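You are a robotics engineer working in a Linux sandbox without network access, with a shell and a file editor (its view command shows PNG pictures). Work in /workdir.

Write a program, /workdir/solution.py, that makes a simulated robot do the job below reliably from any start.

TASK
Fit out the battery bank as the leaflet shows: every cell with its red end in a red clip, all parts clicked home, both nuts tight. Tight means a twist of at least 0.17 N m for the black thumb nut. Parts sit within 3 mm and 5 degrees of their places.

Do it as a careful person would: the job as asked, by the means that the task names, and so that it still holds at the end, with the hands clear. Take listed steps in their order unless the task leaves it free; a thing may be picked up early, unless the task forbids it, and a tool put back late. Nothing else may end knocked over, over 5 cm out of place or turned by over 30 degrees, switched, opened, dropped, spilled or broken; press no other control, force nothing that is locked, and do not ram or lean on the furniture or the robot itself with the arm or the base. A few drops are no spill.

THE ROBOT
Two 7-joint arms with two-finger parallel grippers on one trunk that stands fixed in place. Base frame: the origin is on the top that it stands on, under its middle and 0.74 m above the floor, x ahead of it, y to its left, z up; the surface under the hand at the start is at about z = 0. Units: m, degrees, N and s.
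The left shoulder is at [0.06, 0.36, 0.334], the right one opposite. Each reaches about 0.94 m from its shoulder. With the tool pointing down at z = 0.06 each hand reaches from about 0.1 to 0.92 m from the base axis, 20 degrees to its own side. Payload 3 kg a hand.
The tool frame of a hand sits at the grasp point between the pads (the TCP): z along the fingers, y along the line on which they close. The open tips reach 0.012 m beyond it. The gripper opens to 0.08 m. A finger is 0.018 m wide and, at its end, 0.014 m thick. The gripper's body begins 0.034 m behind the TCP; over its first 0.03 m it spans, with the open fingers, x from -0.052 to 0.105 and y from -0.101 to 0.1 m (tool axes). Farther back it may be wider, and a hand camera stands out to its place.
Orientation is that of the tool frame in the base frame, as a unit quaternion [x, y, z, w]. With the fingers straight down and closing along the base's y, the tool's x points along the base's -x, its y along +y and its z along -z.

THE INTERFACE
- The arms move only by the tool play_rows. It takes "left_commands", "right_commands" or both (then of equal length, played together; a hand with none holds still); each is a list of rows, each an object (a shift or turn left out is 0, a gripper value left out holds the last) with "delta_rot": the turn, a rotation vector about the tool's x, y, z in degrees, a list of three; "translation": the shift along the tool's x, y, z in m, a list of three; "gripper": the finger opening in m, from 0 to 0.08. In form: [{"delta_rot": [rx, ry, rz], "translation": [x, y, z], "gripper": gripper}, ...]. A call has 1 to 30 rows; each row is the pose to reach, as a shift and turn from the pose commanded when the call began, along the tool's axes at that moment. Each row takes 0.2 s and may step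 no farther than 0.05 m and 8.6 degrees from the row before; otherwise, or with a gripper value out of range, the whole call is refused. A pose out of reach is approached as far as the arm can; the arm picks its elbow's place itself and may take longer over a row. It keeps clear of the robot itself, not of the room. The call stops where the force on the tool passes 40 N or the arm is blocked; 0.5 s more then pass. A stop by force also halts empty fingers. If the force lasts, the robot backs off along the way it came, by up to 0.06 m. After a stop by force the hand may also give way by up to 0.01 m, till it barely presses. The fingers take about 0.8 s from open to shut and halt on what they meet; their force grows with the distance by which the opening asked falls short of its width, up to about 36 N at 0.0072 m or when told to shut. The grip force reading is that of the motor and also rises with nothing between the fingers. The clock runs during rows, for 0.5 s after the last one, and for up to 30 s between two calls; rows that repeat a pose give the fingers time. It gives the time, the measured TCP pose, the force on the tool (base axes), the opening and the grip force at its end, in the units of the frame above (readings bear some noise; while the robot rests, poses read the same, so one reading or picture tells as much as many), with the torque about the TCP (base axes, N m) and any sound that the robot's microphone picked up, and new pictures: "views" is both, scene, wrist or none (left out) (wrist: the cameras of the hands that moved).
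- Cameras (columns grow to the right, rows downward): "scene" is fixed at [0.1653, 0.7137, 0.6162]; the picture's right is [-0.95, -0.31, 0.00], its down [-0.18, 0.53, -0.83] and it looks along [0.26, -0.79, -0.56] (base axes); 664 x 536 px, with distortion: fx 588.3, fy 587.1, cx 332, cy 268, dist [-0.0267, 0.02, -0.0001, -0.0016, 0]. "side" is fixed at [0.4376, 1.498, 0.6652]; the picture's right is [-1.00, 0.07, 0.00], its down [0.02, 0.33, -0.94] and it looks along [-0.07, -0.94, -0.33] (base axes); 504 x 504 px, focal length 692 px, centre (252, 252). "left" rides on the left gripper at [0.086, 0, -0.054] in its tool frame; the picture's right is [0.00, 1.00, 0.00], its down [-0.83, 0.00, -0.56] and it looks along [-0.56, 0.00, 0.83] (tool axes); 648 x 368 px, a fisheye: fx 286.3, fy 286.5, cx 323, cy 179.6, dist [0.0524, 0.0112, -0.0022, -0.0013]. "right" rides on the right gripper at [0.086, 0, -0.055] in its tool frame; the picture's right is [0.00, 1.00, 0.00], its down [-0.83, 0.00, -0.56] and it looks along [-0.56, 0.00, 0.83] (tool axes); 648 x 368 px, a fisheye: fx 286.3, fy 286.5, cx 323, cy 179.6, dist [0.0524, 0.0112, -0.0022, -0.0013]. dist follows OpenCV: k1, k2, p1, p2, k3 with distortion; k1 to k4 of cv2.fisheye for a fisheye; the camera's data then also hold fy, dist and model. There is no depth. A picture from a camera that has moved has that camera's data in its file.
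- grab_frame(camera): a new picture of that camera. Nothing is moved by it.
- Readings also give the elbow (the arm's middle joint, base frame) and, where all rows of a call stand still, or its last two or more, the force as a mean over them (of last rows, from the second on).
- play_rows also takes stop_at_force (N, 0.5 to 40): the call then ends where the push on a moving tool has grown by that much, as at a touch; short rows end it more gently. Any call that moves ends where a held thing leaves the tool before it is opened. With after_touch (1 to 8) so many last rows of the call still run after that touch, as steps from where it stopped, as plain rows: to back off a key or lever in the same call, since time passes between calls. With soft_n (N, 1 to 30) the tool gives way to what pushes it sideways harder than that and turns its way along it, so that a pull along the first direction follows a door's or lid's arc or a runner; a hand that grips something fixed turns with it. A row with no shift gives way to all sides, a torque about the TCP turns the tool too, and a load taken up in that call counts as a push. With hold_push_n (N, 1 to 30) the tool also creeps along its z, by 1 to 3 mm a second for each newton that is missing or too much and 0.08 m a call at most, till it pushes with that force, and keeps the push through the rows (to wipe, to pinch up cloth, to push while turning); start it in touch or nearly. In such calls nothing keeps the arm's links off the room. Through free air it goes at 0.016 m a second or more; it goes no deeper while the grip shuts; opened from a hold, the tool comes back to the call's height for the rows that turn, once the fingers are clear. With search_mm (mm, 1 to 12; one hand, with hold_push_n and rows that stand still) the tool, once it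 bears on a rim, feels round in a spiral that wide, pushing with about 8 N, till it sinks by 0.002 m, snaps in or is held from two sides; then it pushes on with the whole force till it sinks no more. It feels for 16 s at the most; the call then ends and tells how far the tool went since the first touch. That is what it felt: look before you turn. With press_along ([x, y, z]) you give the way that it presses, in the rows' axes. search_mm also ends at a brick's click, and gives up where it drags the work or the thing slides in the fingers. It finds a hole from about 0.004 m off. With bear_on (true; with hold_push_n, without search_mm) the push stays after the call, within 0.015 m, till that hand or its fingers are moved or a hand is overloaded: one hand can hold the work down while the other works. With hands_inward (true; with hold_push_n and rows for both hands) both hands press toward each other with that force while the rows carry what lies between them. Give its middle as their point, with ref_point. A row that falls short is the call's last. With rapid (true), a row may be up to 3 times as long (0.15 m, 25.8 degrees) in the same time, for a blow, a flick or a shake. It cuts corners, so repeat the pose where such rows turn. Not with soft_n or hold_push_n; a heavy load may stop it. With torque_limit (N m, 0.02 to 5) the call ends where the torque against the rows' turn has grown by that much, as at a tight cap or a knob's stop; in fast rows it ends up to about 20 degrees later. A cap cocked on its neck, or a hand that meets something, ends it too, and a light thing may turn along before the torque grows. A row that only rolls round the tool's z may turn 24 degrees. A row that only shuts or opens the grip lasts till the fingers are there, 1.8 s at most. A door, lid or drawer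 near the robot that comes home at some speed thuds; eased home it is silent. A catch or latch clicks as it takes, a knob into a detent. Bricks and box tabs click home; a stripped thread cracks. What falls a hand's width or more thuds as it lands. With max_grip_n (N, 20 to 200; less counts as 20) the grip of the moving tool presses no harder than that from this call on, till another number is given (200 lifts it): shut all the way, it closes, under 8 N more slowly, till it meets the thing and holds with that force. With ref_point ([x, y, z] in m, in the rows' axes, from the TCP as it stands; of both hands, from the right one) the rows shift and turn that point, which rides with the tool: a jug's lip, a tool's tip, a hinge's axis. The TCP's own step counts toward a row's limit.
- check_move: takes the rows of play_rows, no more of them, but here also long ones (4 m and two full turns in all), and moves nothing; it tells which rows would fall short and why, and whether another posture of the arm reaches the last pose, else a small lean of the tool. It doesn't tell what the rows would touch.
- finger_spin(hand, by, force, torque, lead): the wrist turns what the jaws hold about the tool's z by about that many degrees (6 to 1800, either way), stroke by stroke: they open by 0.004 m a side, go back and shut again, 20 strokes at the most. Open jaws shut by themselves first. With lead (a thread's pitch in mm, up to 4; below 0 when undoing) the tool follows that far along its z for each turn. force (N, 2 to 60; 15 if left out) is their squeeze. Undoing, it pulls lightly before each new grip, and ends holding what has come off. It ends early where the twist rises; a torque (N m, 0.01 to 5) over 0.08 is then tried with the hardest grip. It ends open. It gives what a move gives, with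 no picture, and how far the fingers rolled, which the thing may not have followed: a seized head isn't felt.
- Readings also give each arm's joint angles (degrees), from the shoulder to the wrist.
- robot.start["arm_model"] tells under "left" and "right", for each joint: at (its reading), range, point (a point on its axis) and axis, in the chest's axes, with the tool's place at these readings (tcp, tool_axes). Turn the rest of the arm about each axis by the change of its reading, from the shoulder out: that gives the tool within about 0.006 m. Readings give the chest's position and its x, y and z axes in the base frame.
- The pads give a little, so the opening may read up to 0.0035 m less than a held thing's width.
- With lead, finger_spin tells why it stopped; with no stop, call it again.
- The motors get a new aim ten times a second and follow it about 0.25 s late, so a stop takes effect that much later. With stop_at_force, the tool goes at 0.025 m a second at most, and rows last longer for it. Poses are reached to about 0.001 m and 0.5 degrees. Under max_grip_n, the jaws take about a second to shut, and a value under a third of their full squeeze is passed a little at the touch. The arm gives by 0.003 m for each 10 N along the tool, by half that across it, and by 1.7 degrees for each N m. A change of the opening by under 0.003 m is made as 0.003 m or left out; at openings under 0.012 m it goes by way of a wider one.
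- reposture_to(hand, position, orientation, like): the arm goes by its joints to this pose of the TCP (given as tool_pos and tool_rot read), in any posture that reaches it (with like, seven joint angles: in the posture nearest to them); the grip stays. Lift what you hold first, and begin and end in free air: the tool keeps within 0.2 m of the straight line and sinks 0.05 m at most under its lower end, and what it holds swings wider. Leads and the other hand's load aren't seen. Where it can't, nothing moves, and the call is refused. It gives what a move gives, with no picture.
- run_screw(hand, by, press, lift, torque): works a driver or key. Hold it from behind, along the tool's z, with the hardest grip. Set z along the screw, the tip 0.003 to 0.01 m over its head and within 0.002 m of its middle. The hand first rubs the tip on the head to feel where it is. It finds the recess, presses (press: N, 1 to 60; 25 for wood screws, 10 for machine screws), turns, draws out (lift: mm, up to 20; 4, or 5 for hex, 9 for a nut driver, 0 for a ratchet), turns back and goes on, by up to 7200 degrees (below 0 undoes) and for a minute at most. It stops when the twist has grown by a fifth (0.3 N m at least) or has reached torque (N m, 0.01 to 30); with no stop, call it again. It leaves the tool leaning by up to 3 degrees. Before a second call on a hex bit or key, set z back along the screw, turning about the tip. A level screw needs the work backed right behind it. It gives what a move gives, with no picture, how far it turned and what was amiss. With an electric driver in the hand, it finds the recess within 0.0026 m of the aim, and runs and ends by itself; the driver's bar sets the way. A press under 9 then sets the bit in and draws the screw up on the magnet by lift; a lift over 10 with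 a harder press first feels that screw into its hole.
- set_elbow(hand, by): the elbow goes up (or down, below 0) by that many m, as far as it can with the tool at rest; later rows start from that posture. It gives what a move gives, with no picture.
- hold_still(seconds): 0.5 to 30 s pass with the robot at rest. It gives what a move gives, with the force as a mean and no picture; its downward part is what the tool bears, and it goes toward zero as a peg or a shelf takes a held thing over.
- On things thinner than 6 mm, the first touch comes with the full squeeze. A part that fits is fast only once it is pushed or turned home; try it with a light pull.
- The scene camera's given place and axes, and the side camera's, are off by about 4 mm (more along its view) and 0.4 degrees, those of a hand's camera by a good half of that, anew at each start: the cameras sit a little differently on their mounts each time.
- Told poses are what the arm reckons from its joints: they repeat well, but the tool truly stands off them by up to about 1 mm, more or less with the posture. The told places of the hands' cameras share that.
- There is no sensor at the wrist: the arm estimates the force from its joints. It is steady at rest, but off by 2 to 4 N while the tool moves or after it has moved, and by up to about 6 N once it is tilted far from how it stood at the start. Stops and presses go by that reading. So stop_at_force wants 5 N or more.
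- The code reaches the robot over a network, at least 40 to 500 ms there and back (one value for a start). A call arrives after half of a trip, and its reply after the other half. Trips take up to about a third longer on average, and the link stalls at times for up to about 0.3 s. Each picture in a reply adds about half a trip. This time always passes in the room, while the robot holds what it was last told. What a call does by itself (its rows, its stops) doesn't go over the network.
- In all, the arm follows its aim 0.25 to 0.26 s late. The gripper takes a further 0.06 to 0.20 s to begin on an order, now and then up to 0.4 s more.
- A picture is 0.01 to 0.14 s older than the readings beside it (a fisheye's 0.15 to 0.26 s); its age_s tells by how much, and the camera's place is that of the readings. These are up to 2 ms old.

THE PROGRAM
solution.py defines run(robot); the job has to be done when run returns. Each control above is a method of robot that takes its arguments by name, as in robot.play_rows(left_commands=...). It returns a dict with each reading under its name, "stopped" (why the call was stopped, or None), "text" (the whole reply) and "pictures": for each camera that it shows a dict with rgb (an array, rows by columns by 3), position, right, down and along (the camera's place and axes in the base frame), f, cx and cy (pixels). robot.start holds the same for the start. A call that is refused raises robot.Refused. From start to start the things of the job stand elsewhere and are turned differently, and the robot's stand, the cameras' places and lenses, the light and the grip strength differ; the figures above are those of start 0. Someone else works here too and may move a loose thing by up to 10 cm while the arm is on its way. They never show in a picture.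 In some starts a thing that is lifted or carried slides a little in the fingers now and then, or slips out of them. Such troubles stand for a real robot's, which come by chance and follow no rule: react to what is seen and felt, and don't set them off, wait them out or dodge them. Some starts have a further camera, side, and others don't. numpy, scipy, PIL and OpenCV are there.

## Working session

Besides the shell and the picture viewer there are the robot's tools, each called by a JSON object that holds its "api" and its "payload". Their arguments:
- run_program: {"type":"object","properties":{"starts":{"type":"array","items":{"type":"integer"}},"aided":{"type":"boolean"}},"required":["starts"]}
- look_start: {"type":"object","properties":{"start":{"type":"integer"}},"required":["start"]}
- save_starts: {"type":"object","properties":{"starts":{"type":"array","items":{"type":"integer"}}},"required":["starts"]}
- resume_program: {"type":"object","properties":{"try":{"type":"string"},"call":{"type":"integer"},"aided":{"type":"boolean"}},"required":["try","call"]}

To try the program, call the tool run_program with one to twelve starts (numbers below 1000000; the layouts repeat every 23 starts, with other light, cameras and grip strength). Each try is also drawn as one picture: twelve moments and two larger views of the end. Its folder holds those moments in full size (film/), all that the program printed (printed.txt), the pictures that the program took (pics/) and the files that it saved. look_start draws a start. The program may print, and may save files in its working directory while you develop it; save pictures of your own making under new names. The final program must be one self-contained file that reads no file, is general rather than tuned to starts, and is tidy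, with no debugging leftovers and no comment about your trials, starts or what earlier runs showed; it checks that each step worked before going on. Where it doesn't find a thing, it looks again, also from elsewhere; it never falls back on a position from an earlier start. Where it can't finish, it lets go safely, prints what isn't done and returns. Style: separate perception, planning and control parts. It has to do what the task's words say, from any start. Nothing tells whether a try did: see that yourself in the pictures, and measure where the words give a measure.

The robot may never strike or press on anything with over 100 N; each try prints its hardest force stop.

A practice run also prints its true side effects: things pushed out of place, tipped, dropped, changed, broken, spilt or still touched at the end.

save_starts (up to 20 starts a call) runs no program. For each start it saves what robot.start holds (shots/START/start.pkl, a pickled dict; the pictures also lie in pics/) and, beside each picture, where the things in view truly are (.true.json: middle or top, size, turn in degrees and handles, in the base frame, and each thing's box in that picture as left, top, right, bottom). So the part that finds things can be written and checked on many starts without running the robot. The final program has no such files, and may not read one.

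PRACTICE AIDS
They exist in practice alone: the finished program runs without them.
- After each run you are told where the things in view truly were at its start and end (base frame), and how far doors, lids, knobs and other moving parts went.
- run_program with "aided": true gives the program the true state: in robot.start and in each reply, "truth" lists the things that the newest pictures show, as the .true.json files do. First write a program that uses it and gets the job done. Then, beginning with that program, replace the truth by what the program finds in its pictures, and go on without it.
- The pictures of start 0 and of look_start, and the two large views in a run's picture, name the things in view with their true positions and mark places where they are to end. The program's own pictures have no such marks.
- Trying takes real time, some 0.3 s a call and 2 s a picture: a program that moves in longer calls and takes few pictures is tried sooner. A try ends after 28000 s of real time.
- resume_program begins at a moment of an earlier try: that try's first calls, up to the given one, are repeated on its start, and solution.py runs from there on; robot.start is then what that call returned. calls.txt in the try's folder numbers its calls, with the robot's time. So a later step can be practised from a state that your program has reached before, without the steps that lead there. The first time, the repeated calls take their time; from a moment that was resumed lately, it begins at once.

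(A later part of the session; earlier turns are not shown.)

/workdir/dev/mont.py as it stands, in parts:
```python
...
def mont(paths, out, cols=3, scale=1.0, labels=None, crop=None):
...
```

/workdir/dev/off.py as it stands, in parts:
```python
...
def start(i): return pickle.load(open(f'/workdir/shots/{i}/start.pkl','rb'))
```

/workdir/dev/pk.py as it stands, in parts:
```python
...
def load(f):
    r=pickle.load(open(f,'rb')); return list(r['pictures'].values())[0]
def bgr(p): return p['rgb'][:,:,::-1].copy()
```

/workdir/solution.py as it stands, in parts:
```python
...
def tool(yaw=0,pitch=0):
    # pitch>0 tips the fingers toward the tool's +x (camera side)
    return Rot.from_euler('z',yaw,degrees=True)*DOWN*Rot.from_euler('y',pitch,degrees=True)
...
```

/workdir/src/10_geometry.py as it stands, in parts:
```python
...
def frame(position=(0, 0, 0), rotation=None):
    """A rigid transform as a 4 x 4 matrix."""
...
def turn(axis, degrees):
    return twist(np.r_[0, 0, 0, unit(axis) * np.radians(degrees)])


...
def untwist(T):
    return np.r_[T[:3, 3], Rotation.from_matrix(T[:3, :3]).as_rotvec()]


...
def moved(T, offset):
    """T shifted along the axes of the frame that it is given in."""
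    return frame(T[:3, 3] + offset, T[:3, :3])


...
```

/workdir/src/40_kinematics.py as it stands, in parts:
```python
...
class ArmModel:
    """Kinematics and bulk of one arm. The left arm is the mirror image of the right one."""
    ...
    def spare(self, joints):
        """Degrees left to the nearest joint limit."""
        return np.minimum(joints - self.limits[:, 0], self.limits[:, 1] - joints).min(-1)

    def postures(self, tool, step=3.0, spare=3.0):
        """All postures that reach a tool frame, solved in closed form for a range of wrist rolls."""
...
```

```bash
cd /workdir && cat dev/ld.py dev/head.py dev/lib0.py dev/vis.py dev/dims.py dev/off.py dev/truth.py dev/mont.py dev/pk.py; cat solution.py | tail -60
```

```text
import glob,sys
sys.path.insert(0,'/workdir/dev')
exec(open('/workdir/dev/head.py').read())
for _f in sorted(glob.glob('/workdir/src/[1-8]*.py')): exec(compile(open(_f).read(),_f,'exec'))
from off import board as true_board, start as load_start
from truth import things
from mont import mont
from pk import load as loadpic, bgr
np.set_printoptions(precision=4,suppress=True,linewidth=200)
import numpy as np, cv2, itertools, pickle, time
from scipy.spatial.transform import Rotation
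import numpy as np, pickle
from scipy.spatial.transform import Rotation as Rot, Slerp
class A:
    def __init__(s,robot):
        s.r=robot; s.last=robot.start
        s.cmd={h:(np.array(robot.start[h+'_tool_pos']),Rot.from_quat(robot.start[h+'_tool_rot'])) for h in('left','right')}
        s.n=0; s.log=[]
    def rows(s,h,p,R,g=None,step=0.04,ang=8.0):
        p0,R0=s.cmd[h]
        d=R0.inv().apply(np.array(p)-p0); rv=(R0.inv()*R).as_rotvec(degrees=True)
        n=int(max(1,np.ceil(np.linalg.norm(d)/step),np.ceil(np.linalg.norm(rv)/ang)))
        out=[]
        for i in range(1,n+1):
            r={'translation':list(map(float,d*i/n)),'delta_rot':list(map(float,rv*i/n))}
            if g is not None: r['gripper']=g
            out.append(r)
        return out
    def go(s,h,p,R,g=None,step=0.04,**k):
        rows=s.rows(h,p,R,g,step)
        while len(rows)>30:
            p0,R0=s.cmd[h]; r=rows[29]
            s.go(h,p0+R0.apply(r['translation']),R0*Rot.from_rotvec(r['delta_rot'],degrees=True),g,step*1.01)
            rows=s.rows(h,p,R,g,step)
        s.last=s.r.play_rows(**{h+'_commands':rows},**k)
        if s.last['stopped']:
            print('STOP',s.last['stopped']); s.cmd[h]=(np.array(s.last[h+'_tool_pos']),Rot.from_quat(s.last[h+'_tool_rot']))
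        else: s.cmd[h]=(np.array(p,float),R)
        return s.last
    def shot(s,cam,name):
        r=s.r.grab_frame(camera=cam)
        pickle.dump(r,open(name+'.pkl','wb'))
        return r
DOWN=Rot.from_quat([0,1,0,0])
def tool(yaw=0,pitch=0):
    # pitch>0 tips the fingers toward the tool's +x (camera side)
    return Rot.from_euler('z',yaw,degrees=True)*DOWN*Rot.from_euler('y',pitch,degrees=True)
def overlay(view,items,centre=None,size=120,scale=4,gain=None):
    """items: list of (shape,pose)"""
    if centre is None: centre=view.project(apply(items[0][1],items[0][0].corners.mean(0)))
    x0,y0=np.round(centre-size/2).astype(int)
    im=cv2.warpAffine(view.rgb[:,:,::-1],np.array([[scale,0,-x0*scale],[0,scale,-y0*scale]],float),(size*scale,size*scale),flags=cv2.INTER_CUBIC)
    g=gain or min(3,200/max(np.percentile(im,97),1))
    im=np.ascontiguousarray(np.clip(im*g,0,255).astype(np.uint8))
    for shape,pose in items:
        i,_,px,n,o=edge_samples(view,shape,pose)
        for p,oo in zip(px,o):
            q=(p-[x0,y0])*scale
            cv2.circle(im,(int(q[0]*8),int(q[1]*8)),8,(0,255,0) if oo else (255,255,0),-1,cv2.LINE_AA,3)
    return im
exec(open('/workdir/dev/ld.py').read()); exec(open('/workdir/dev/vis.py').read())
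D0=pickle.load(open('/workdir/dev/ba_D0.pkl','rb'))
P=[View(loadpic(f'/workdir/runs/006_start0/P{i}.pkl'),twist(D0[0 if i<14 else 1])) for i in range(32)]
def fuse(a=29,b=9,c=22,w=8.5,t=1.6,l=10,r=0.5): return Shape([block((0,0,c/2),(a,b,c),rounding=r)]+[block((x,0,-l/2),(w,t,l),'pin') for x in(-8.5,8.5)])
def relay(a=28,c=26,w=6.3,t=1.6,l=10,r=0.5): return Shape([block((0,0,c/2),(a,a,c),rounding=r)]+[block((4,y,-l/2),(w,t,l),'pin') for y in(-8,8)]+[block((-8,0,-l/2),(t,w,l),'pin')])
def link(a=30,b=16,c=12,d=22,e=12,f=18,w=4,l=10,r=1,r2=3): return Shape([block((0,0,c/2),(a,b,c),rounding=r),block((0,0,c+f/2),(d,e,f),rounding=r2)]+[block((x,0,-l/2),(w,w,l),'pin') for x in(-8,8)])
def meter(a=26,b=48,c=18,r=0.7,lx=3,la=14,lb=40): return Shape([block((0,0,c/2),(a,b,c),rounding=r),block((lx,0,c),(la,lb,0.1),'print')])
def nut(d=24,h=15,b=9): return Shape([rod((0,0,h/2),d,h),rod((0,0,h),b,0.1,tag='print')])
def cell(d=21,a=52,b=16,r=1): return Shape([rod((0,34-a/2,0),d,a,1,rounding=r),rod((0,34-a-b/2,0),d,b,1,'cap',rounding=r)])
def cover(a=12,b=56,c=18,t=3,r=2): return Shape([block((0,0,t+c/2),(a,b,c),rounding=r)])
def lying(c,pinyaw,mid,up):
    z=-np.array([np.cos(np.radians(pinyaw)),np.sin(np.radians(pinyaw)),0])
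    T=aimed(c,z,EZ*up); return T@shift(z=-mid*MM)
jobs={'fuse':(fuse,lying((0.492,-0.172,0.0045),50,6,1),[14,18,20,21]),
 'relay':(relay,lying((0.438,-0.107,0.014),52,8,1),[14,15,16,17]),
 'link':(link,lying((0.601,-0.261,0.008),18,10,1),[22,23,24]),
 'meter':(meter,shift(0.286,-0.182,0.01)@turn(EZ,-92),[25,26,27]),
 'nut':(nut,shift(0.4735,0.164,0),[2,3,4]),
 'cell':(cell,shift(0.54,0.168,0.0105)@turn(EZ,86),[0,1,2]),
 'cover':(cover,shift(0.493,0.03,0),[11,12,13])}
import inspect
ims=[]
for name in sys.argv[1:]:
    f,T,idx=jobs[name]; V=[P[i] for i in idx]
    par={k:float(v.default) for k,v in inspect.signature(f).parameters.items()}
    if name=='nut': T[:2,3]=P[4].on_level(np.array([183+296/1.7,60+(607-408)/1.7]),0.015)[:2]
    if name=='relay':
        c=[refine(V,f(),T@turn(EZ,a),(8,6,4,3,2,1.5))[0] for a in(0,90,180,270)]; sc=[support(V,f(),x).sum() for x in c]; print(sc); T=c[int(np.argmax(sc))]
    T,_=refine(V,f(),T,(8,6,4,3,2,1.5,1.5))
    for it in range(6):
        S=f(**par); keys=list(par); rows=[];m=[];w=[]
        for vi,v in enumerate(V):
            i,pts,px,n,o=edge_samples(v,S,T); off,wt=nearest_edges(v,px,n,3 if it<3 else 1.5)
            J=[((v.project(apply(T@twist(r),pts))-px)*n).sum(1)/1e-5*1e-3*(1 if k<3 else 30) for k,r in enumerate(np.eye(6)*1e-5)]
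            for k in keys:
                S2=f(**{**par,k:par[k]+1e-4}); 
                if len(S2.points)!=len(S.points): S2=f(**{**par,k:par[k]-1e-4}); sg=-1
                else: sg=1
                d=S2.points[i]-S.points[i]+(pts-S.points[i])*((S2.rounding[i]+1e-12)/(S.rounding[i]+1e-12)-1)[:,None]
                J.append(sg*((v.project(apply(T,pts+d))-px)*n).sum(1)/1e-4)
            for vj in range(len(V)): J+= [n[:,0]*(vi==vj),n[:,1]*(vi==vj)]
            rows.append(np.array(J).T); m.append(off); w.append(wt)
        A=np.concatenate(rows); m=np.concatenate(m); w=np.concatenate(w); x=np.zeros(A.shape[1])
        for _ in range(5):
            ww=w/(1+((m-A@x)/0.7)**2); H=A.T@(A*ww[:,None])+np.diag([0.1]*6+[1 if k[0]!='r' else 300 for k in keys]+[3]*(2*len(V))); x=np.linalg.solve(H,A.T@(ww*m))
        T=T@twist(x[:6]*[1e-3,1e-3,1e-3,0.03,0.03,0.03])
        for k,d in zip(keys,x[6:]): par[k]+=d
    print(name,{k:round(float(v),2) for k,v in par.items()},'low',f(**par).lowest(T),T[:3,3],T[2,:3])
    ims+=[overlay(v,[(f(**par),T)],size=120 if name not in('cell','cover') else 160,scale=4 if name not in('cell','cover') else 3) for v in V]
mont(ims,'/workdir/view/a.png',4)
from truth import things
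import numpy as np, pickle
def board(i):
    c=[t['centre'] for t in things(i) if t['name']=='battery cell' and t['tilt']==4 and t['centre'][2]>0.017]
    y=c[0][1]-0.245+0.0521
    return np.array([0.3427-(0.05 if i in(2,10) else 0),y,0])
def start(i): return pickle.load(open(f'/workdir/shots/{i}/start.pkl','rb'))
import json,glob
def things(i):
    out={}
    L=[]
    for f in sorted(glob.glob(f'/workdir/shots/{i}/pics/*.true.json')):
        for t in json.load(open(f))['things']:
            key=(t['name'],tuple(t.get('centre',t.get('top',[]))))
            if key not in out: out[key]=t
    return list(out.values())
if __name__=='__main__':
    for i in range(23):
        print('---',i)
        for t in sorted(things(i),key=lambda t:t['name']):
            print('  ',t['name'][:14],t.get('centre'),t['yaw'],t['tilt'],{k:v for k,v in t.items() if k not in('name','centre','yaw','tilt','size','box','foot_top_z')} or '', end=';')
        print()
import cv2, numpy as np, sys
def mont(paths, out, cols=3, scale=1.0, labels=None, crop=None):
    ims=[]
    for i,p in enumerate(paths):
        im=cv2.imread(p) if isinstance(p,str) else p
        if crop: im=im[crop[1]:crop[3],crop[0]:crop[2]]
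        if scale!=1: im=cv2.resize(im,None,fx=scale,fy=scale,interpolation=cv2.INTER_CUBIC if scale>1 else cv2.INTER_AREA)
        im=im.copy()
        if labels: cv2.putText(im,str(labels[i]),(4,18),0,0.6,(0,255,255),2)
        ims.append(im)
    h=max(i.shape[0] for i in ims); w=max(i.shape[1] for i in ims)
    rows=(len(ims)+cols-1)//cols
    M=np.zeros((rows*h,cols*w,3),np.uint8)
    for i,im in enumerate(ims):
        M[(i//cols)*h:(i//cols)*h+im.shape[0],(i%cols)*w:(i%cols)*w+im.shape[1]]=im
    cv2.imwrite(out,M)
import pickle, cv2, numpy as np
def load(f):
    r=pickle.load(open(f,'rb')); return list(r['pictures'].values())[0]
def bgr(p): return p['rgb'][:,:,::-1].copy()
        return r
DOWN=Rot.from_quat([0,1,0,0])
def tool(yaw=0,pitch=0):
    # pitch>0 tips the fingers toward the tool's +x (camera side)
    return Rot.from_euler('z',yaw,degrees=True)*DOWN*Rot.from_euler('y',pitch,degrees=True)
import numpy as np
from scipy.spatial.transform import Rotation as Rot
def skew(v): return np.array([[0,-v[2],v[1]],[v[2],0,-v[0]],[-v[1],v[0],0]])
class Kin:
    def __init__(s,start,h):
        m=start['arm_model'][h]
        C=np.array(start['chest axes']).T; c=np.array(start['chest position'])
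        s.q0=np.radians(m['at']); s.lim=np.radians(m['range'])
        s.P=np.array(m['point'])@C.T+c; s.W=np.array(m['axis'])@C.T; s.W/=np.linalg.norm(s.W,axis=1)[:,None]
        s.T0=np.eye(4); s.T0[:3,:3]=Rot.from_matrix(C@np.array(m['tool_axes']).T).as_matrix(); s.T0[:3,3]=C@m['tcp']+c
        s.K=[skew(w) for w in s.W]; s.K2=[k@k for k in s.K]
    def fk(s,q):
        R=np.eye(3); t=np.zeros(3); P=np.zeros((7,3)); W=np.zeros((7,3))
        for i in range(7):
            P[i]=R@s.P[i]+t; W[i]=R@s.W[i]
            a=q[i]-s.q0[i]; Ri=np.eye(3)+np.sin(a)*s.K[i]+(1-np.cos(a))*s.K2[i]
            t=t+R@(s.P[i]-Ri@s.P[i]); R=R@Ri
        T=np.eye(4); T[:3,:3]=R@s.T0[:3,:3]; T[:3,3]=R@s.T0[:3,3]+t
        return T,P,W
    def ik(s,T,q,it=100):
        q=q.copy(); mid=s.lim.mean(1); half=(s.lim[:,1]-s.lim[:,0])/2
        for k in range(it):
            F,P,W=s.fk(q)
            e=np.r_[T[:3,3]-F[:3,3],0.3*Rot.from_matrix(T[:3,:3]@F[:3,:3].T).as_rotvec()]
            J=np.vstack([np.cross(W,F[:3,3]-P).T,0.3*W.T])
            Ji=J.T@np.linalg.inv(J@J.T+1e-4*np.eye(6))
            g=-((q-mid)/half)**5*(0.3 if k<it-10 else 0)
            dq=Ji@e+(np.eye(7)-Ji@J)@g
            dq*=min(1,0.3/np.abs(dq).max())
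            q=np.clip(q+dq,s.lim[:,0],s.lim[:,1])
        return q,np.linalg.norm(e),np.degrees(np.minimum(q-s.lim[:,0],s.lim[:,1]-q)).min()
def mk(p,R):
    T=np.eye(4); T[:3,:3]=R.as_matrix() if hasattr(R,'as_matrix') else R; T[:3,3]=p; return T
def axes(z,x):
    z=np.array(z,float); z/=np.linalg.norm(z); x=np.array(x,float); x-=z*(x@z); x/=np.linalg.norm(x)
    return Rot.from_matrix(np.c_[x,np.cross(z,x),z])
def run(robot):
    a=A(robot)
    a.go('right',[0.45,-0.40,0.35],tool())
    def look(h,c,yaw,pitch,dist,name):
        R=tool(yaw,pitch)
        cam=np.array(c)-R.apply([-0.56,0,0.83])*dist
        p=cam-R.apply([0.086,0,-0.055])
        r=a.go(h,p,R); robot.hold_still(seconds=0.5); a.shot(h,name)
    k=0
    a.go('left',[0.4,0.15,0.28],tool())
    for c,vs in [((0.54,0.168,0.01),[(0,0),(-60,-5)]),((0.47,0.15,0.01),[(0,0),(-120,-5),(0,30)]),((0.34,0.245,0.01),[(0,30),(-90,-5),(-180,-5)]),((0.34,0.13,0.04),[(0,-15),(-90,-15),(-180,-15)]),((0.493,0.03,0.01),[(0,0),(-90,0),(0,25)])]:
        for yaw,pitch in vs: look('left',c,yaw,pitch,0.15,f'P{k}'); k+=1
    a.go('left',[0.42,0.35,0.3],tool())
    a.go('right',[0.42,-0.2,0.25],tool())
    for c,vs in [((0.438,-0.107,0.014),[(0,0),(90,-10),(180,-10),(225,-15)]),((0.50,-0.17,0.005),[(225,-10),(135,0),(45,0),(0,30)]),((0.58,-0.26,0.005),[(0,0),(90,0),(190,-10)]),((0.286,-0.182,0.014),[(180,0),(90,0),(45,30)])]:
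        for yaw,pitch in vs: look('right',c,yaw,pitch,0.15,f'P{k}'); k+=1
    a.go('right',[0.42,-0.2,0.25],tool(180))
    for c,vs in [((0.162,-0.257,0.015),[(180,-15),(230,-15)]),((0.142,0.051,0.014),[(230,-15),(180,-10)])]:
        for yaw,pitch in vs: look('right',c,yaw,pitch,0.19,f'P{k}'); k+=1
```

View /workdir/start0/pics/000_scene.png

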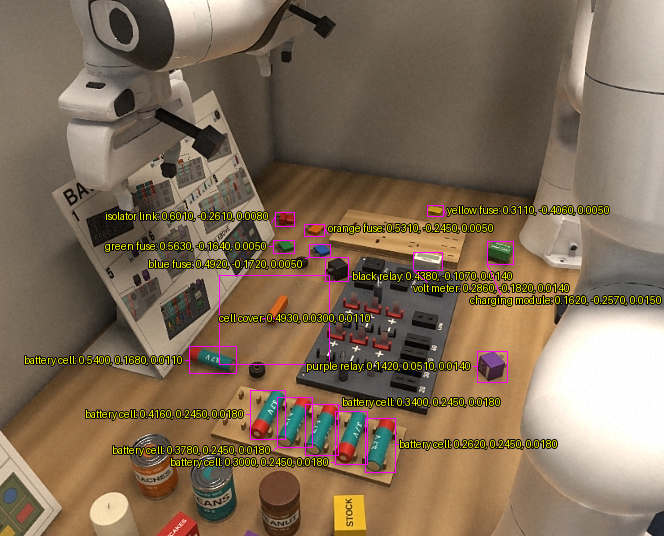

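```bash
cd /workdir && cat dev/ba.py; ls view | head -100; ls runs/006_start0 | head -60
```

```text
from pk import *; from cam0 import *; from mont import *
from scipy.optimize import least_squares
import pickle
np.set_printoptions(precision=4,suppress=True,linewidth=200)
marks=[(x,y,k) for x in (0.379,0.342,0.305) for y,k in ((0.103,0),(0.081,1),(0.021,0),(-0.001,1))]
res=0.00025
def tmpl(k):
    t=np.zeros((65,65),np.float32); t[27:38,8:57]=1
    if k: t[8:57,27:38]=1
    return cv2.GaussianBlur(t,(0,0),2)
def subpix(m):
    i,j=np.unravel_index(m.argmax(),m.shape)
    if not(0<i<m.shape[0]-1 and 0<j<m.shape[1]-1): return None
    f=lambda a,b,c:0.5*(a-c)/(a-2*b+c)
    return i+f(*m[i-1:i+2,j]),j+f(*m[i,j-1:j+2]),m[i,j]
obs=[];pics={}
for h in 'LR':
  for n in range(10):
    p=load(f'../runs/005_start0/{h}{n}.pkl'); pics[h,n]=p
    for mi,(x,y,k) in enumerate(marks):
        o=ortho(p,0.012,x-0.0141,x+0.014,y-0.0141,y+0.014,res).astype(np.float32)[:,:,:2].mean(2)
        s=subpix(cv2.matchTemplate(o,tmpl(k),cv2.TM_CCOEFF_NORMED))
        if s and s[2]>0.85:
            obs.append((h,n,mi,proj(p,[x+0.014-(s[0]+32)*res,y+0.014-(s[1]+32)*res,0.012])))
print(len(obs))
keys=sorted({o[:2] for o in obs})
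def f(v,free):
    M=v[:36].reshape(12,3); D={'L':vec2T(v[36:42]),'R':vec2T(v[42:48])}
    out=[]; E=v[48:].reshape(-1,6)
    Ts={k:camT(pics[k])@D[k[0]]@(vec2T(E[i]) if free else np.eye(4)) for i,k in enumerate(keys)}
    for h,n,mi,uv in obs: out.append(proj(pics[h,n],M[mi],Ts[h,n])-uv)
    return np.r_[np.ravel(out)/0.1,(E/[5e-4,5e-4,5e-4,1e-3,1e-3,1e-3]).ravel()]
v0=np.r_[np.array([(x,y,0.012) for x,y,k in marks]).ravel(),np.zeros(12+6*len(keys))]
for free in (0,1):
    r=least_squares(f,v0,args=(free,),x_scale=1e-3,loss='soft_l1')
    print('rms px',np.sqrt(np.mean(r.fun[:2*len(obs)]**2))*0.1)
    print(r.x[:36].reshape(12,3)); print(r.x[36:48].reshape(2,6)*1000)
for i,k in enumerate(keys):
    T=camT(pics[k]); e=r.x[48:].reshape(-1,6)[i]
    T0=T@vec2T(r.x[36:42] if k[0]=='L' else r.x[42:48]); T1=T0@vec2T(e); W=T1@np.linalg.inv(T0); c=np.array([0.342,0.05,0.012,1])
    print(k,sum(o[:2]==k for o in obs),(e*1000).round(2),((W@c-c)[:3]*1000).round(2))
pickle.dump({k:camT(pics[k])@vec2T(r.x[36:42] if k[0]=='L' else r.x[42:48])@vec2T(r.x[48:].reshape(-1,6)[i]) for i,k in enumerate(keys)},open('ba_T.pkl','wb'))
pickle.dump(r.x[36:48].reshape(2,6),open('ba_D0.pkl','wb'))
s=pickle.load(open('../shots/0/start.pkl','rb'))
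for h,d in (('left',r.x[36:42]),('right',r.x[42:48])):
    T=np.eye(4); T[:3,:3]=Rot.from_quat(s[h+'_tool_rot']).as_matrix(); T[:3,3]=s[h+'_tool_pos']
    print(np.linalg.inv(T)@camT(s['pictures'][h])); print(np.linalg.inv(T)@camT(s['pictures'][h])@vec2T(d))
a.png
b.png
m0.png
m1.png
P0.pkl
P1.pkl
P10.pkl
P11.pkl
P12.pkl
P13.pkl
P14.pkl
P15.pkl
P16.pkl
P17.pkl
P18.pkl
P19.pkl
P2.pkl
P20.pkl
P21.pkl
P22.pkl
P23.pkl
P24.pkl
P25.pkl
P26.pkl
P27.pkl
P28.pkl
P29.pkl
P3.pkl
P30.pkl
P31.pkl
P4.pkl
P5.pkl
P6.pkl
P7.pkl
P8.pkl
P9.pkl
calls.txt
film
film.png
pics
printed.txt
solution.py
```

```bash
cd /workdir && python dev/dims.py nut cell cover
```

```text
nut {'d': 23.58, 'h': 16.72, 'b': 9.89} low -0.0009861966678668629 [ 0.4678  0.1654 -0.0009] [-0.0099  0.0045  0.9999]
cell {'d': 21.36, 'a': 53.96, 'b': 15.49, 'r': 0.91} low 3.1082157864143725e-05 [0.5393 0.168  0.0107] [-0.1581 -0.0003  0.9874]
cover {'a': 12.66, 'b': 59.24, 'c': 20.88, 't': 2.67, 'r': 1.85} low 0.001081164609775917 [ 0.4949  0.0306 -0.001 ] [0.113  0.0033 0.9936]
```

View /workdir/view/a.png

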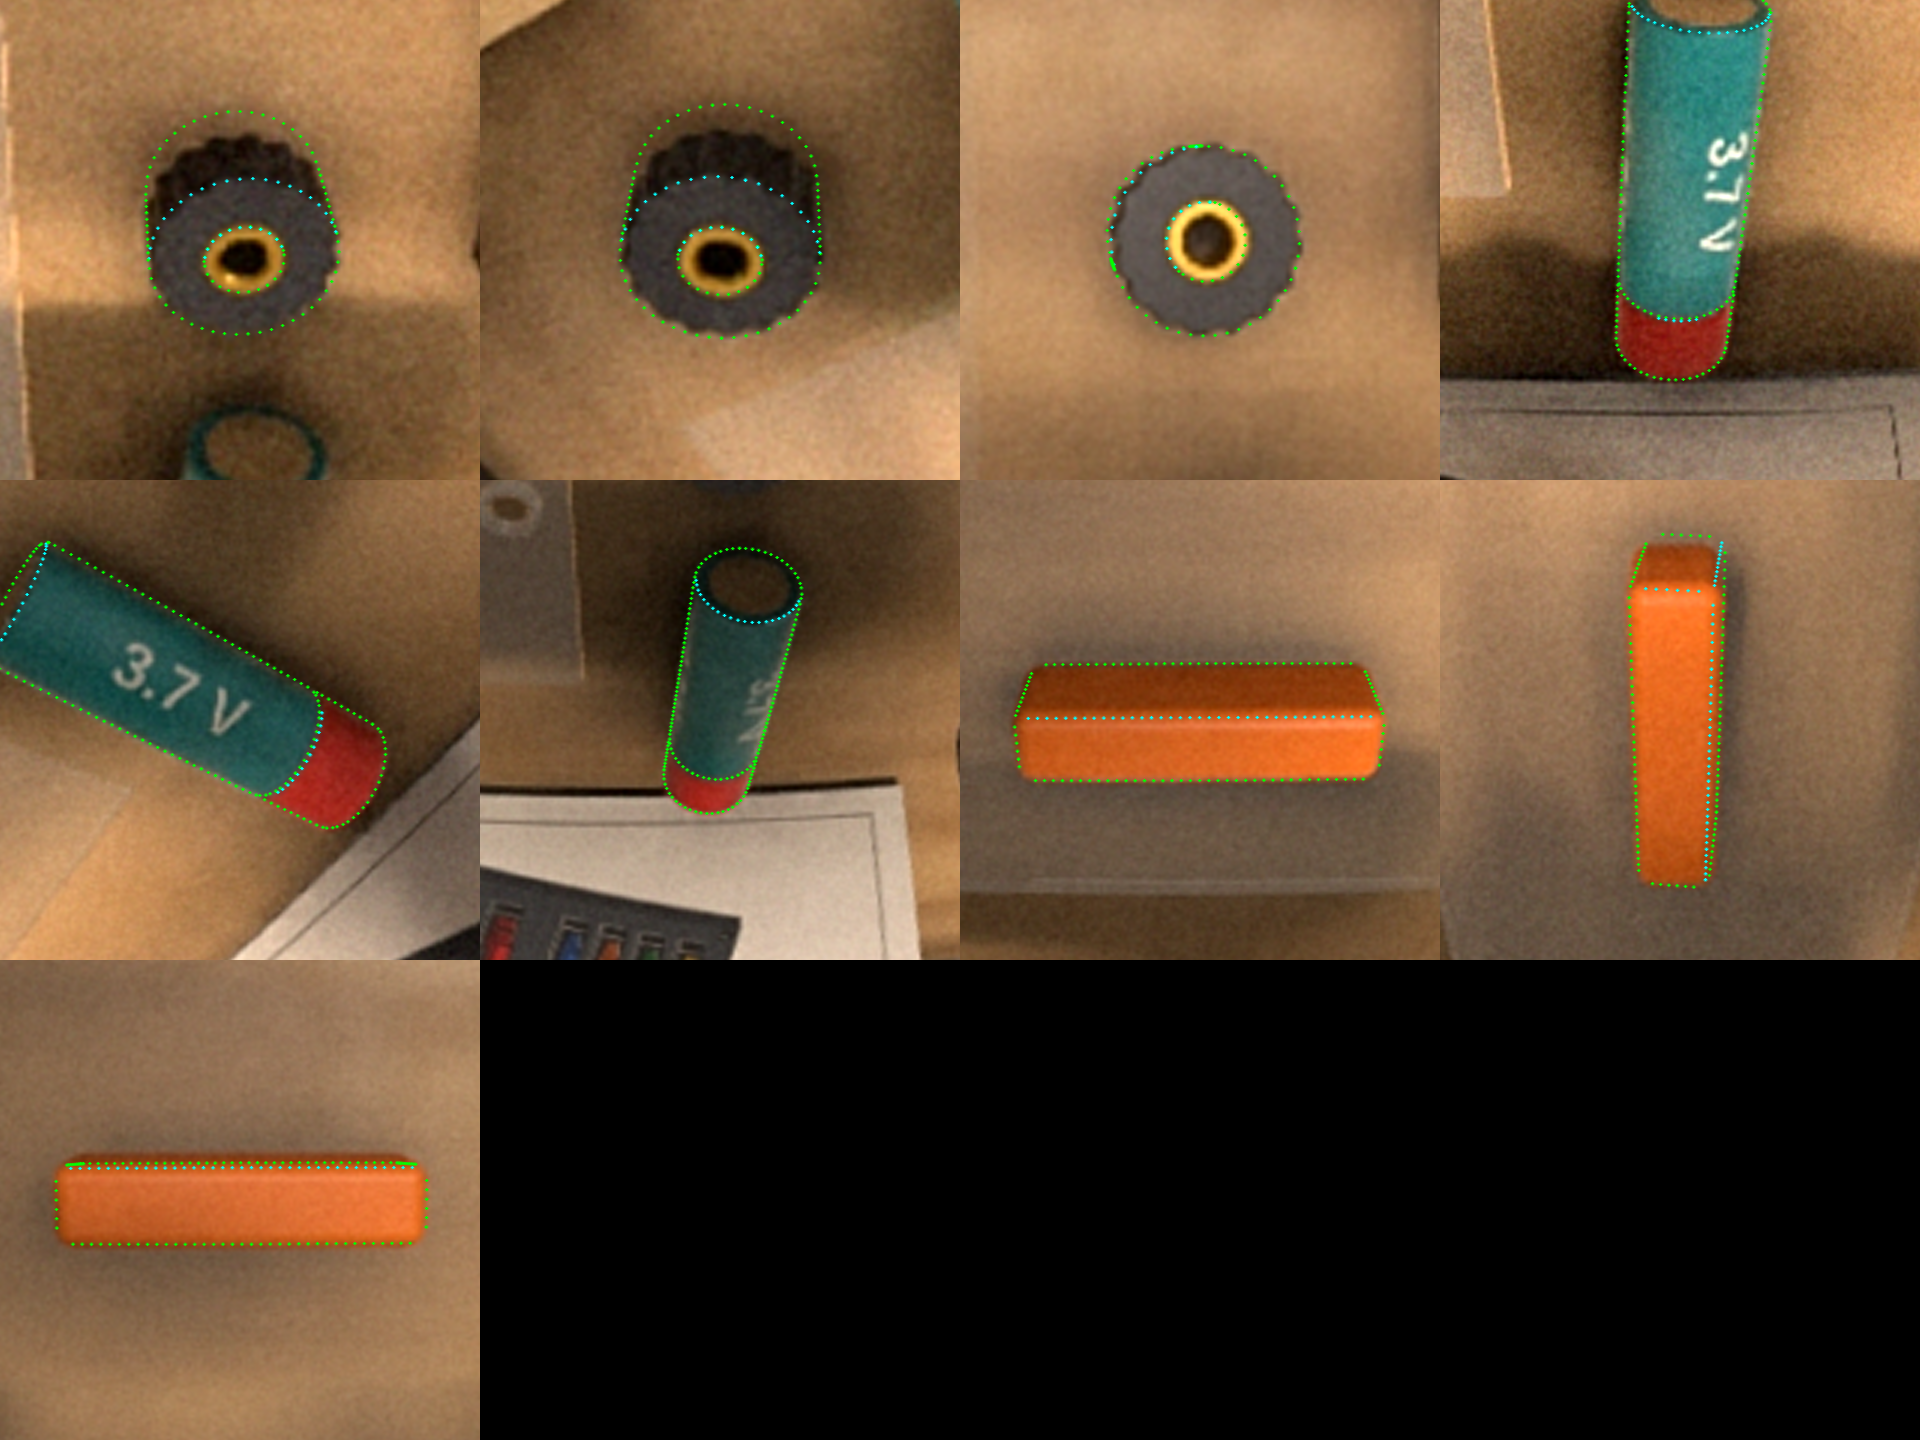

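```bash
cd /workdir
cat > dev/x.py <<'E'

np.set_printoptions(precision=4,suppress=True,linewidth=200)
class X:
    def __init__(s,robot,hand):
        s.r=robot; s.h=hand; s.m=ArmModel(robot.start,hand) if 'arm_model' in robot.start else ArmModel(START0,hand); s.read(robot.start); s.cmd=s.pose.copy()
    def read(s,r):
        s.last=r; h=s.h
        s.pose=frame(r[h+'_tool_pos'],Rotation.from_quat(r[h+'_tool_rot']).as_matrix()); s.q=np.array(r[h+'_joint angles']); s.w=r[h+'_width']; s.f=np.array(r[h+'_ft_force'])
    def say(s,tag):
        r=s.last; h=s.h
        extra={k:v for k,v in r.items() if not k.startswith(('left_','right_','chest')) and k not in('text','pictures','truth','time','stopped')}
        print(tag,'t',r['time'],'p',(s.pose[:3,3]*1000).round(1),'f',s.f,'w',s.w,'g',r[h+'_gripper_force'],'stop',r['stopped'],extra or '')
    def play(s,rows,**k):
        s.read(s.r.play_rows(**{s.h+'_commands':rows},**k))
    def line(s,T,g=None,step=0.03,extra=0,**k):
        d=untwist(inv(s.cmd)@T); n=int(max(1,np.ceil(np.linalg.norm(d[:3])/step),np.ceil(np.degrees(np.linalg.norm(d[3:]))/8)))
        rows=[dict(translation=[float(x) for x in d[:3]*min(1,i/n)],delta_rot=[float(x) for x in np.degrees(d[3:])*min(1,i/n)],**({} if g is None else {'gripper':g})) for i in range(1,n+1+extra)]
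        s.play(rows,**k)
        s.cmd=s.pose.copy() if s.last['stopped'] or 'hold_push_n' in k else T.copy()
    def grip(s,g,**k): s.play([dict(gripper=g)],**k)
    def best(s,T):
        c=s.m.postures(T,1.5,5); 
        if not len(c): return None
        return c[np.argmin(np.abs(c-s.q).sum(1)+2*np.abs(c[:,2])-3*np.minimum(s.m.spare(c),30))]
    def joint(s,q):
        T=s.m.tool(q)
        s.read(s.r.reposture_to(hand=s.h,position=[float(x) for x in T[:3,3]],orientation=[float(x) for x in Rotation.from_matrix(T[:3,:3]).as_quat()],like=[float(x) for x in q])); s.cmd=T
    def shot(s,name,cam=None):
        r=s.r.grab_frame(camera=cam or s.h); r['pose']=s.pose; pickle.dump(r,open(name+'.pkl','wb')); return r
def down(p,yaw=0,pitch=0): return frame(p)@turn(EZ,yaw)@turn(EY,180+pitch)
B=np.array([0.3427,0.0521,0])
def Bp(x,y,z): return B+np.array([x,y,z])*MM
E
python - <<'E'
import pickle
s=pickle.load(open('/workdir/shots/0/start.pkl','rb'))
d={'arm_model':{h:{'range':s['arm_model'][h]['range'],'point':s['arm_model'][h]['point']} for h in('left','right')},'chest position':s['chest position']}
open('/workdir/dev/x.py','a').write('START0='+repr(d)+'\n')
print(d)
E
cat > dev/xb.sh <<'E'
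#!/bin/bash
cd /workdir; cat dev/head.py src/[1-4]*.py dev/x.py $1 > solution.py
E
chmod +x dev/xb.sh
cat > dev/e1.py <<'E'
def run(robot):
    L=X(robot,'left'); R=X(robot,'right')
    for a,T in ((R,down((0.45,-0.33,0.35))),(L,down((0.40,0.245,0.2))),(L,down((0.40,0.245,0.2),-120)),(L,down((0.30,0.0,0.25),-180,20)),(L,down((0.40,0.245,0.2),-90))):
        q=a.best(T); t=time.time(); a.joint(q); print(q.round(1),a.q,gap(a.pose,T),time.time()-t); a.say('rep')
    print(L.last['text'])
    # cell 0.416: red end toward -y?
    L.line(down((0.416,0.245,0.10),-90),g=0.03); L.say('above'); print(L.q)
    L.shot('a0')
    L.line(down((0.416,0.245,0.026),-90),step=0.01,stop_at_force=8); L.say('down')
    L.grip(0.0); L.say('grip'); L.shot('a1')
    L.line(down((0.416,0.245,0.10),-90)); L.say('up'); L.shot('a2')
    L.line(down(Bp(36,-40,80),-90)); L.say('over'); L.shot('a3'); L.shot('a4','scene')
    L.line(down(Bp(36,-40,20),-90),step=0.01,stop_at_force=6); L.say('touch'); L.shot('a5')
    for i in range(8):
        L.line(moved(L.cmd,-EZ*0.002),extra=1); L.say('push')
        if L.last['stopped']: break
    print(L.last['text'])
    L.shot('a6')
    L.grip(0.03); L.line(down(Bp(36,-40,100),-90)); L.shot('a7'); L.shot('a8','scene')
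E
dev/xb.sh dev/e1.py
```

```text
{'arm_model': {'left': {'range': [[-164.0, 164.0], [-99.0, 99.0], [-164.0, 164.0], [6.0, 174.0], [-164.0, 164.0], [-33.0, 179.0], [-209.0, 119.0]], 'point': [[0.06, 0.36, 0.0], [0.06, 0.36, 0.0], [0.0981, 0.349, 0.3135], [0.1746, 0.32, 0.3032], [0.5162, 0.1895, 0.1598], [0.5162, 0.1895, 0.1598], [0.5983, 0.1578, 0.0528]]}, 'right': {'range': [[-164.0, 164.0], [-99.0, 99.0], [-164.0, 164.0], [6.0, 174.0], [-164.0, 164.0], [-33.0, 179.0], [-209.0, 119.0]], 'point': [[0.06, -0.36, 0.0], [0.06, -0.36, 0.0], [0.0684, -0.3593, 0.3159], [0.15, -0.3474, 0.3137], [0.5211, -0.2932, 0.1969], [0.5211, -0.2932, 0.1969], [0.608, -0.2804, 0.0898]]}}, 'chest position': [-0.0001, -0.0001, 0.3338]}
```

{"api": "run_program", "payload": {"starts": [0], "aided": true}}

```text
start 0: the program ran to its end; ended at 42 s after 30 calls; force stops 0; side effects: none; picture: runs/007_start0/film.png
truly, at the start (base frame, m): cell cover middle [0.493, 0.03, 0.011], turned -90.0 degrees; yellow fuse middle [0.311, -0.406, 0.005], turned -95.0 degrees; green fuse middle [0.563, -0.164, 0.005], turned 48.0 degrees; orange fuse middle [0.531, -0.245, 0.005], turned -10.0 degrees; blue fuse middle [0.492, -0.172, 0.005], turned 50.0 degrees; black relay middle [0.438, -0.107, 0.014], turned 52.0 degrees; purple relay middle [0.142, 0.051, 0.014], turned -137.0 degrees; volt meter middle [0.286, -0.182, 0.014], turned 178.0 degrees; charging module middle [0.162, -0.257, 0.015], turned -14.0 degrees; isolator link middle [0.601, -0.261, 0.008], turned -162.0 degrees; battery cell middle [0.262, 0.245, 0.018], turned -90.0 degrees; battery cell middle [0.3, 0.245, 0.018], turned 90.0 degrees; battery cell middle [0.34, 0.245, 0.018], turned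 -90.0 degrees; battery cell middle [0.378, 0.245, 0.018], turned -90.0 degrees; battery cell middle [0.416, 0.245, 0.018], turned 90.0 degrees; battery cell middle [0.54, 0.168, 0.011], turned -4.0 degrees
truly, at the end (base frame, m): cell cover middle [0.493, 0.03, 0.011], turned -90.0 degrees; yellow fuse middle [0.311, -0.406, 0.005], turned -95.0 degrees; green fuse middle [0.563, -0.164, 0.005], turned 48.0 degrees; orange fuse middle [0.531, -0.245, 0.005], turned -10.0 degrees; blue fuse middle [0.492, -0.172, 0.005], turned 50.0 degrees; black relay middle [0.438, -0.107, 0.014], turned 52.0 degrees; purple relay middle [0.142, 0.051, 0.014], turned -137.0 degrees; volt meter middle [0.286, -0.182, 0.014], turned 178.0 degrees; charging module middle [0.162, -0.257, 0.015], turned -14.0 degrees; isolator link middle [0.601, -0.261, 0.008], turned -162.0 degrees; battery cell middle [0.262, 0.245, 0.018], turned -90.0 degrees; battery cell middle [0.3, 0.245, 0.018], turned 90.0 degrees; battery cell middle [0.34, 0.245, 0.019], turned -90.0 degrees; battery cell middle [0.376, 0.245, 0.018], turned -90.0 degrees; battery cell middle [0.379, 0.012, 0.029], turned 90.0 degrees; battery cell middle [0.54, 0.168, 0.011], turned -4.0 degrees
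s allow a turn about the tool's z of": [210.0, -200.0]}
touch t 27.6 p [378.8  12.2  40.3] f [ 0.3  1.6 -5. ] w 0.0201 g 35.7 stop stopped in row 6 (left hand): the force on the tool changed by as much as was asked; the commanded pose now lies on the row's line, as far along as the tool got {"left joints allow a turn about the tool's z of": [210.0, -210.0], 'stopped in row 6 (left hand)': "the force on the tool changed by as much as was asked; the commanded pose now lies on the row's line, as far along as the tool got"}
push t 29.2 p [378.8  12.2  40.3] f [-1.   2.4 -0.3] w 0.0201 g 36.1 stop None {"left joints allow a turn about the tool's z of": [210.0, -210.0]}
push t 30.4 p [378.8  12.2  40.1] f [-2.   3.6  4.7] w 0.0201 g 36.1 stop None {"left joints allow a turn about the tool's z of": [210.0, -210.0]}
push t 31.6 p [379.   12.1  38.2] f [-1.5  3.3  5.7] w 0.0201 g 36.0 stop None {"left joints allow a turn about the tool's z of": [210.0, -210.0]}
push t 32.8 p [379.1  11.9  35.9] f [-1.3  3.8  6.1] w 0.0201 g 36.2 stop None {"left joints allow a turn about the tool's z of": [210.0, -210.0]}
push t 34.0 p [379.2  11.8  35.5] f [-2.   4.6 10.4] w 0.0201 g 36.1 stop None {"left joints allow a turn about the tool's z of": [210.0, -210.0]}
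push t 35.2 p [379.2  11.8  35.5] f [-3.7  6.3 14.8] w 0.0201 g 36.4 stop None {"left joints allow a turn about the tool's z of": [210.0, -210.0]}
push t 36.4 p [379.2  11.8  35.5] f [-4.7  7.6 19.8] w 0.0201 g 35.5 stop None {"left joints allow a turn about the tool's z of": [210.0, -210.0]}
push t 37.6 p [379.2  11.8  35.5] f [-6.1  9.1 24.9] w 0.0201 g 35.5 stop None {"left joints allow a turn about the tool's z of": [210.0, -210.0]}
time: 37.6
left_tool_pos: [0.3792, 0.0118, 0.0355]
left_tool_rot: [0.707, 0.707, 0.001, 0.002]
left_ft_force: [-6.1, 9.1, 24.9]
left_wrist_torque: [-0.04, 0.03, 0.07]
left_width: 0.0201
left_gripper_force: 35.5
left_joint angles: [41.9, 23.7, 4.4, 140.9, -6.9, 15.3, -37.4]
left_elbow: [0.2058, 0.2201, 0.5899]
right_tool_pos: [0.4498, -0.3298, 0.3501]
right_tool_rot: [-0.001, 1.0, -0.001, -0.001]
right_ft_force: [-1.2, -0.4, 0.2]
right_wrist_torque: [-0.02, -0.18, -0.13]
right_width: 0.0801
right_gripper_force: 0.1
right_joint angles: [3.6, -28.4, 0.8, 144.3, 0.3, 64.2, 4.1]
right_elbow: [-0.0181, -0.3639, 0.651]
left joints allow a turn about the tool's z of: [210.0, -210.0]
chest position: [-0.0002, -0.0001, 0.3338]
chest axes: [[1.0, 0.0, 0.0003], [0.0, 1.0, 0.0], [-0.0003, 0.0, 1.0]]
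```

```bash
cd /workdir; cut -c1-330 runs/007_start0/printed.txt | head -50; cat runs/007_start0/calls.txt | cut -c1-200 | head -40; python - <<'E'
exec(open('dev/ld.py').read())
mont([bgr(loadpic(f'runs/007_start0/a{i}.pkl')) for i in (0,1,2,3,5,6,7)],'view/a.png',3)
E
```

```text
[  4.6 -28.5  -0.2 144.4  -0.1  64.    4.5] [  3.6 -28.4   0.8 144.4   0.4  64.1   4.1] (np.float64(0.0002449489742783588), np.float64(1.8002641168013357e-10)) 2.526275396347046
rep t 1.7 p [ 449.9 -329.8  350.1] f [ 0.  -1.   0.2] w 0.0801 g 0.1 stop None 
[ 17.2 -20.    1.7 162.    0.9  38.   18. ] [ 15.3 -20.    3.7 162.1   2.   37.8  17.1] (np.float64(0.0006403124237433183), np.float64(0.1145915206489748)) 3.312613010406494
rep t 4.0 p [399.8 245.6 199.9] f [ 1.2  3.5 -0.9] w 0.0801 g 0.1 stop None 
[  17.2  -20.     1.7  162.     0.9   38.  -102. ] [  17.1  -19.8    1.8  161.9    0.9   38.2 -101.7] (np.float64(0.0005099019513592933), np.float64(0.3011429482615602)) 5.11442232131958
rep t 7.8 p [399.6 245.1 199.7] f [-0.6  0.8  1.4] w 0.0801 g 0.1 stop None 
[ 60.3 -16.4  -0.5 152.6 -29.5  37.3 -97.5] [ 59.2 -16.4   0.7 152.6 -29.2  37.2 -97.7] (np.float64(0.0005196152422706296), np.float64(0.1659392828361935)) 4.074435710906982
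rep t 10.0 p [300.1  -0.1 250.5] f [0.5 1.4 0.7] w 0.0801 g 0.0 stop None 
[ 20.5 -20.   -2.1 162.   -1.2  38.  -70.5] [ 20.9 -19.9  -2.5 161.9  -1.3  38.2 -70.3] (np.float64(0.0004123105625617736), np.float64(0.18108431256682916)) 2.9288368225097656
rep t 12.1 p [400.  245.4 200.1] f [-0.2  2.6 -0.2] w 0.0801 g 0.1 stop None 
time: 12.1
left_tool_pos: [0.4, 0.2454, 0.2001]
left_tool_rot: [0.707, 0.708, -0.001, -0.001]
left_ft_force: [-0.2, 2.6, -0.2]
left_wrist_torque: [-0.24, -0.13, 0.01]
left_width: 0.0801
left_gripper_force: 0.1
left_joint angles: [20.9, -19.9, -2.5, 161.9, -1.3, 38.2, -70.3]
left_elbow: [0.033, 0.3739, 0.659]
right_tool_pos: [0.4499, -0.3296, 0.35]
right_tool_rot: [-0.001, 1.0, -0.001, -0.002]
right_ft_force: [-0.6, -0.8, 0.5]
right_wrist_torque: [0.04, -0.1, -0.2]
right_width: 0.0801
right_gripper_force: 0.2
right_joint angles: [3.6, -28.4, 0.8, 144.3, 0.4, 64.2, 4.1]
right_elbow: [-0.0178, -0.364, 0.6511]
chest position: [-0.0001, -0.0001, 0.3338]
chest axes: [[1.0, 0.0001, 0.0], [-0.0001, 1.0, 0.0], [0.0, 0.0, 1.0]]
above t 13.8 p [415.3 245.   99.2] f [1.  1.6 1.8] w 0.0301 g 0.1 stop None {"left joints allow a turn about the tool's z of": [130.0, -190.0]}
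[ 21.4   1.6  -3.4 160.9   0.4  17.4 -72.5]
down t 17.9 p [415.6 245.1  25.7] f [ 0.9 -0.3  0.5] w 0.0299 g 0.0 stop None {"left joints allow a turn about the tool's z of": [180.0, -240.0]}
grip t 19.3 p [415.4 245.1  25.5] f [-0.5  0.   0.5] w 0.0201 g 35.7 stop None {"left joints allow a turn about the tool's z of": [180.0, -240.0]}
up t 21.1 p [416.  245.1 100.7] f [ 0.4  3.1 -1.3] w 0.0201 g 36.1 stop None {"left joints allow a turn about the tool's z of": [130.0, -190.0]}
over t 24.0 p [378.2  12.   80.3] f [1.5 2.5 1.6] w 0.0201 g 36.0 stop None {"left joints allow a turn about the tool's z of": [210.0, -200.0]}
touch t 27.6 p [378.8  12.2  40.3] f [ 0.3  1.6 -5. ] w 0.0201 g 35.7 stop stopped in row 6 (left hand): the force on the tool changed by as much as was asked; the commanded pose now lies on the row's line, as far along as the tool got {"left joints allow a turn about the tool's z of": [210.0, -210.0], 'stopped in row 6 (left ha
push t 29.2 p [378.8  12.2  40.3] f [-1.   2.4 -0.3] w 0.0201 g 36.1 stop None {"left joints allow a turn about the tool's z of": [210.0, -210.0]}
push t 30.4 p [378.8  12.2  40.1] f [-2.   3.6  4.7] w 0.0201 g 36.1 stop None {"left joints allow a turn about the tool's z of": [210.0, -210.0]}
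push t 31.6 p [379.   12.1  38.2] f [-1.5  3.3  5.7] w 0.0201 g 36.0 stop None {"left joints allow a turn about the tool's z of": [210.0, -210.0]}
push t 32.8 p [379.1  11.9  35.9] f [-1.3  3.8  6.1] w 0.0201 g 36.2 stop None {"left joints allow a turn about the tool's z of": [210.0, -210.0]}
push t 34.0 p [379.2  11.8  35.5] f [-2.   4.6 10.4] w 0.0201 g 36.1 stop None {"left joints allow a turn about the tool's z of": [210.0, -210.0]}
push t 35.2 p [379.2  11.8  35.5] f [-3.7  6.3 14.8] w 0.0201 g 36.4 stop None {"left joints allow a turn about the tool's z of": [210.0, -210.0]}
push t 36.4 p [379.2  11.8  35.5] f [-4.7  7.6 19.8] w 0.0201 g 35.5 stop None {"left joints allow a turn about the tool's z of": [210.0, -210.0]}
push t 37.6 p [379.2  11.8  35.5] f [-6.1  9.1 24.9] w 0.0201 g 35.5 stop None {"left joints allow a turn about the tool's z of": [210.0, -210.0]}
time: 37.6
left_tool_pos: [0.3792, 0.0118, 0.0355]
left_tool_rot: [0.707, 0.707, 0.001, 0.002]
left_ft_force: [-6.1, 9.1, 24.9]
left_wrist_torque: [-0.04, 0.03, 0.07]
left_width: 0.0201
1 1.7 s reposture_to
2 4.0 s reposture_to
3 7.8 s reposture_to
4 10.0 s reposture_to
5 12.1 s reposture_to
6 13.8 s play_rows
7 14.0 s grab_frame
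8 17.9 s play_rows
9 19.3 s play_rows
10 19.6 s grab_frame
11 21.1 s play_rows
12 21.4 s grab_frame
13 24.0 s play_rows
14 24.2 s grab_frame
15 24.7 s grab_frame
16 27.6 s play_rows
17 27.9 s grab_frame
18 29.2 s play_rows
19 30.4 s play_rows
20 31.6 s play_rows
21 32.8 s play_rows
22 34.0 s play_rows
23 35.2 s play_rows
24 36.4 s play_rows
25 37.6 s play_rows
26 37.9 s grab_frame
27 39.6 s play_rows
28 41.0 s play_rows
29 41.3 s grab_frame
30 41.7 s grab_frame
```

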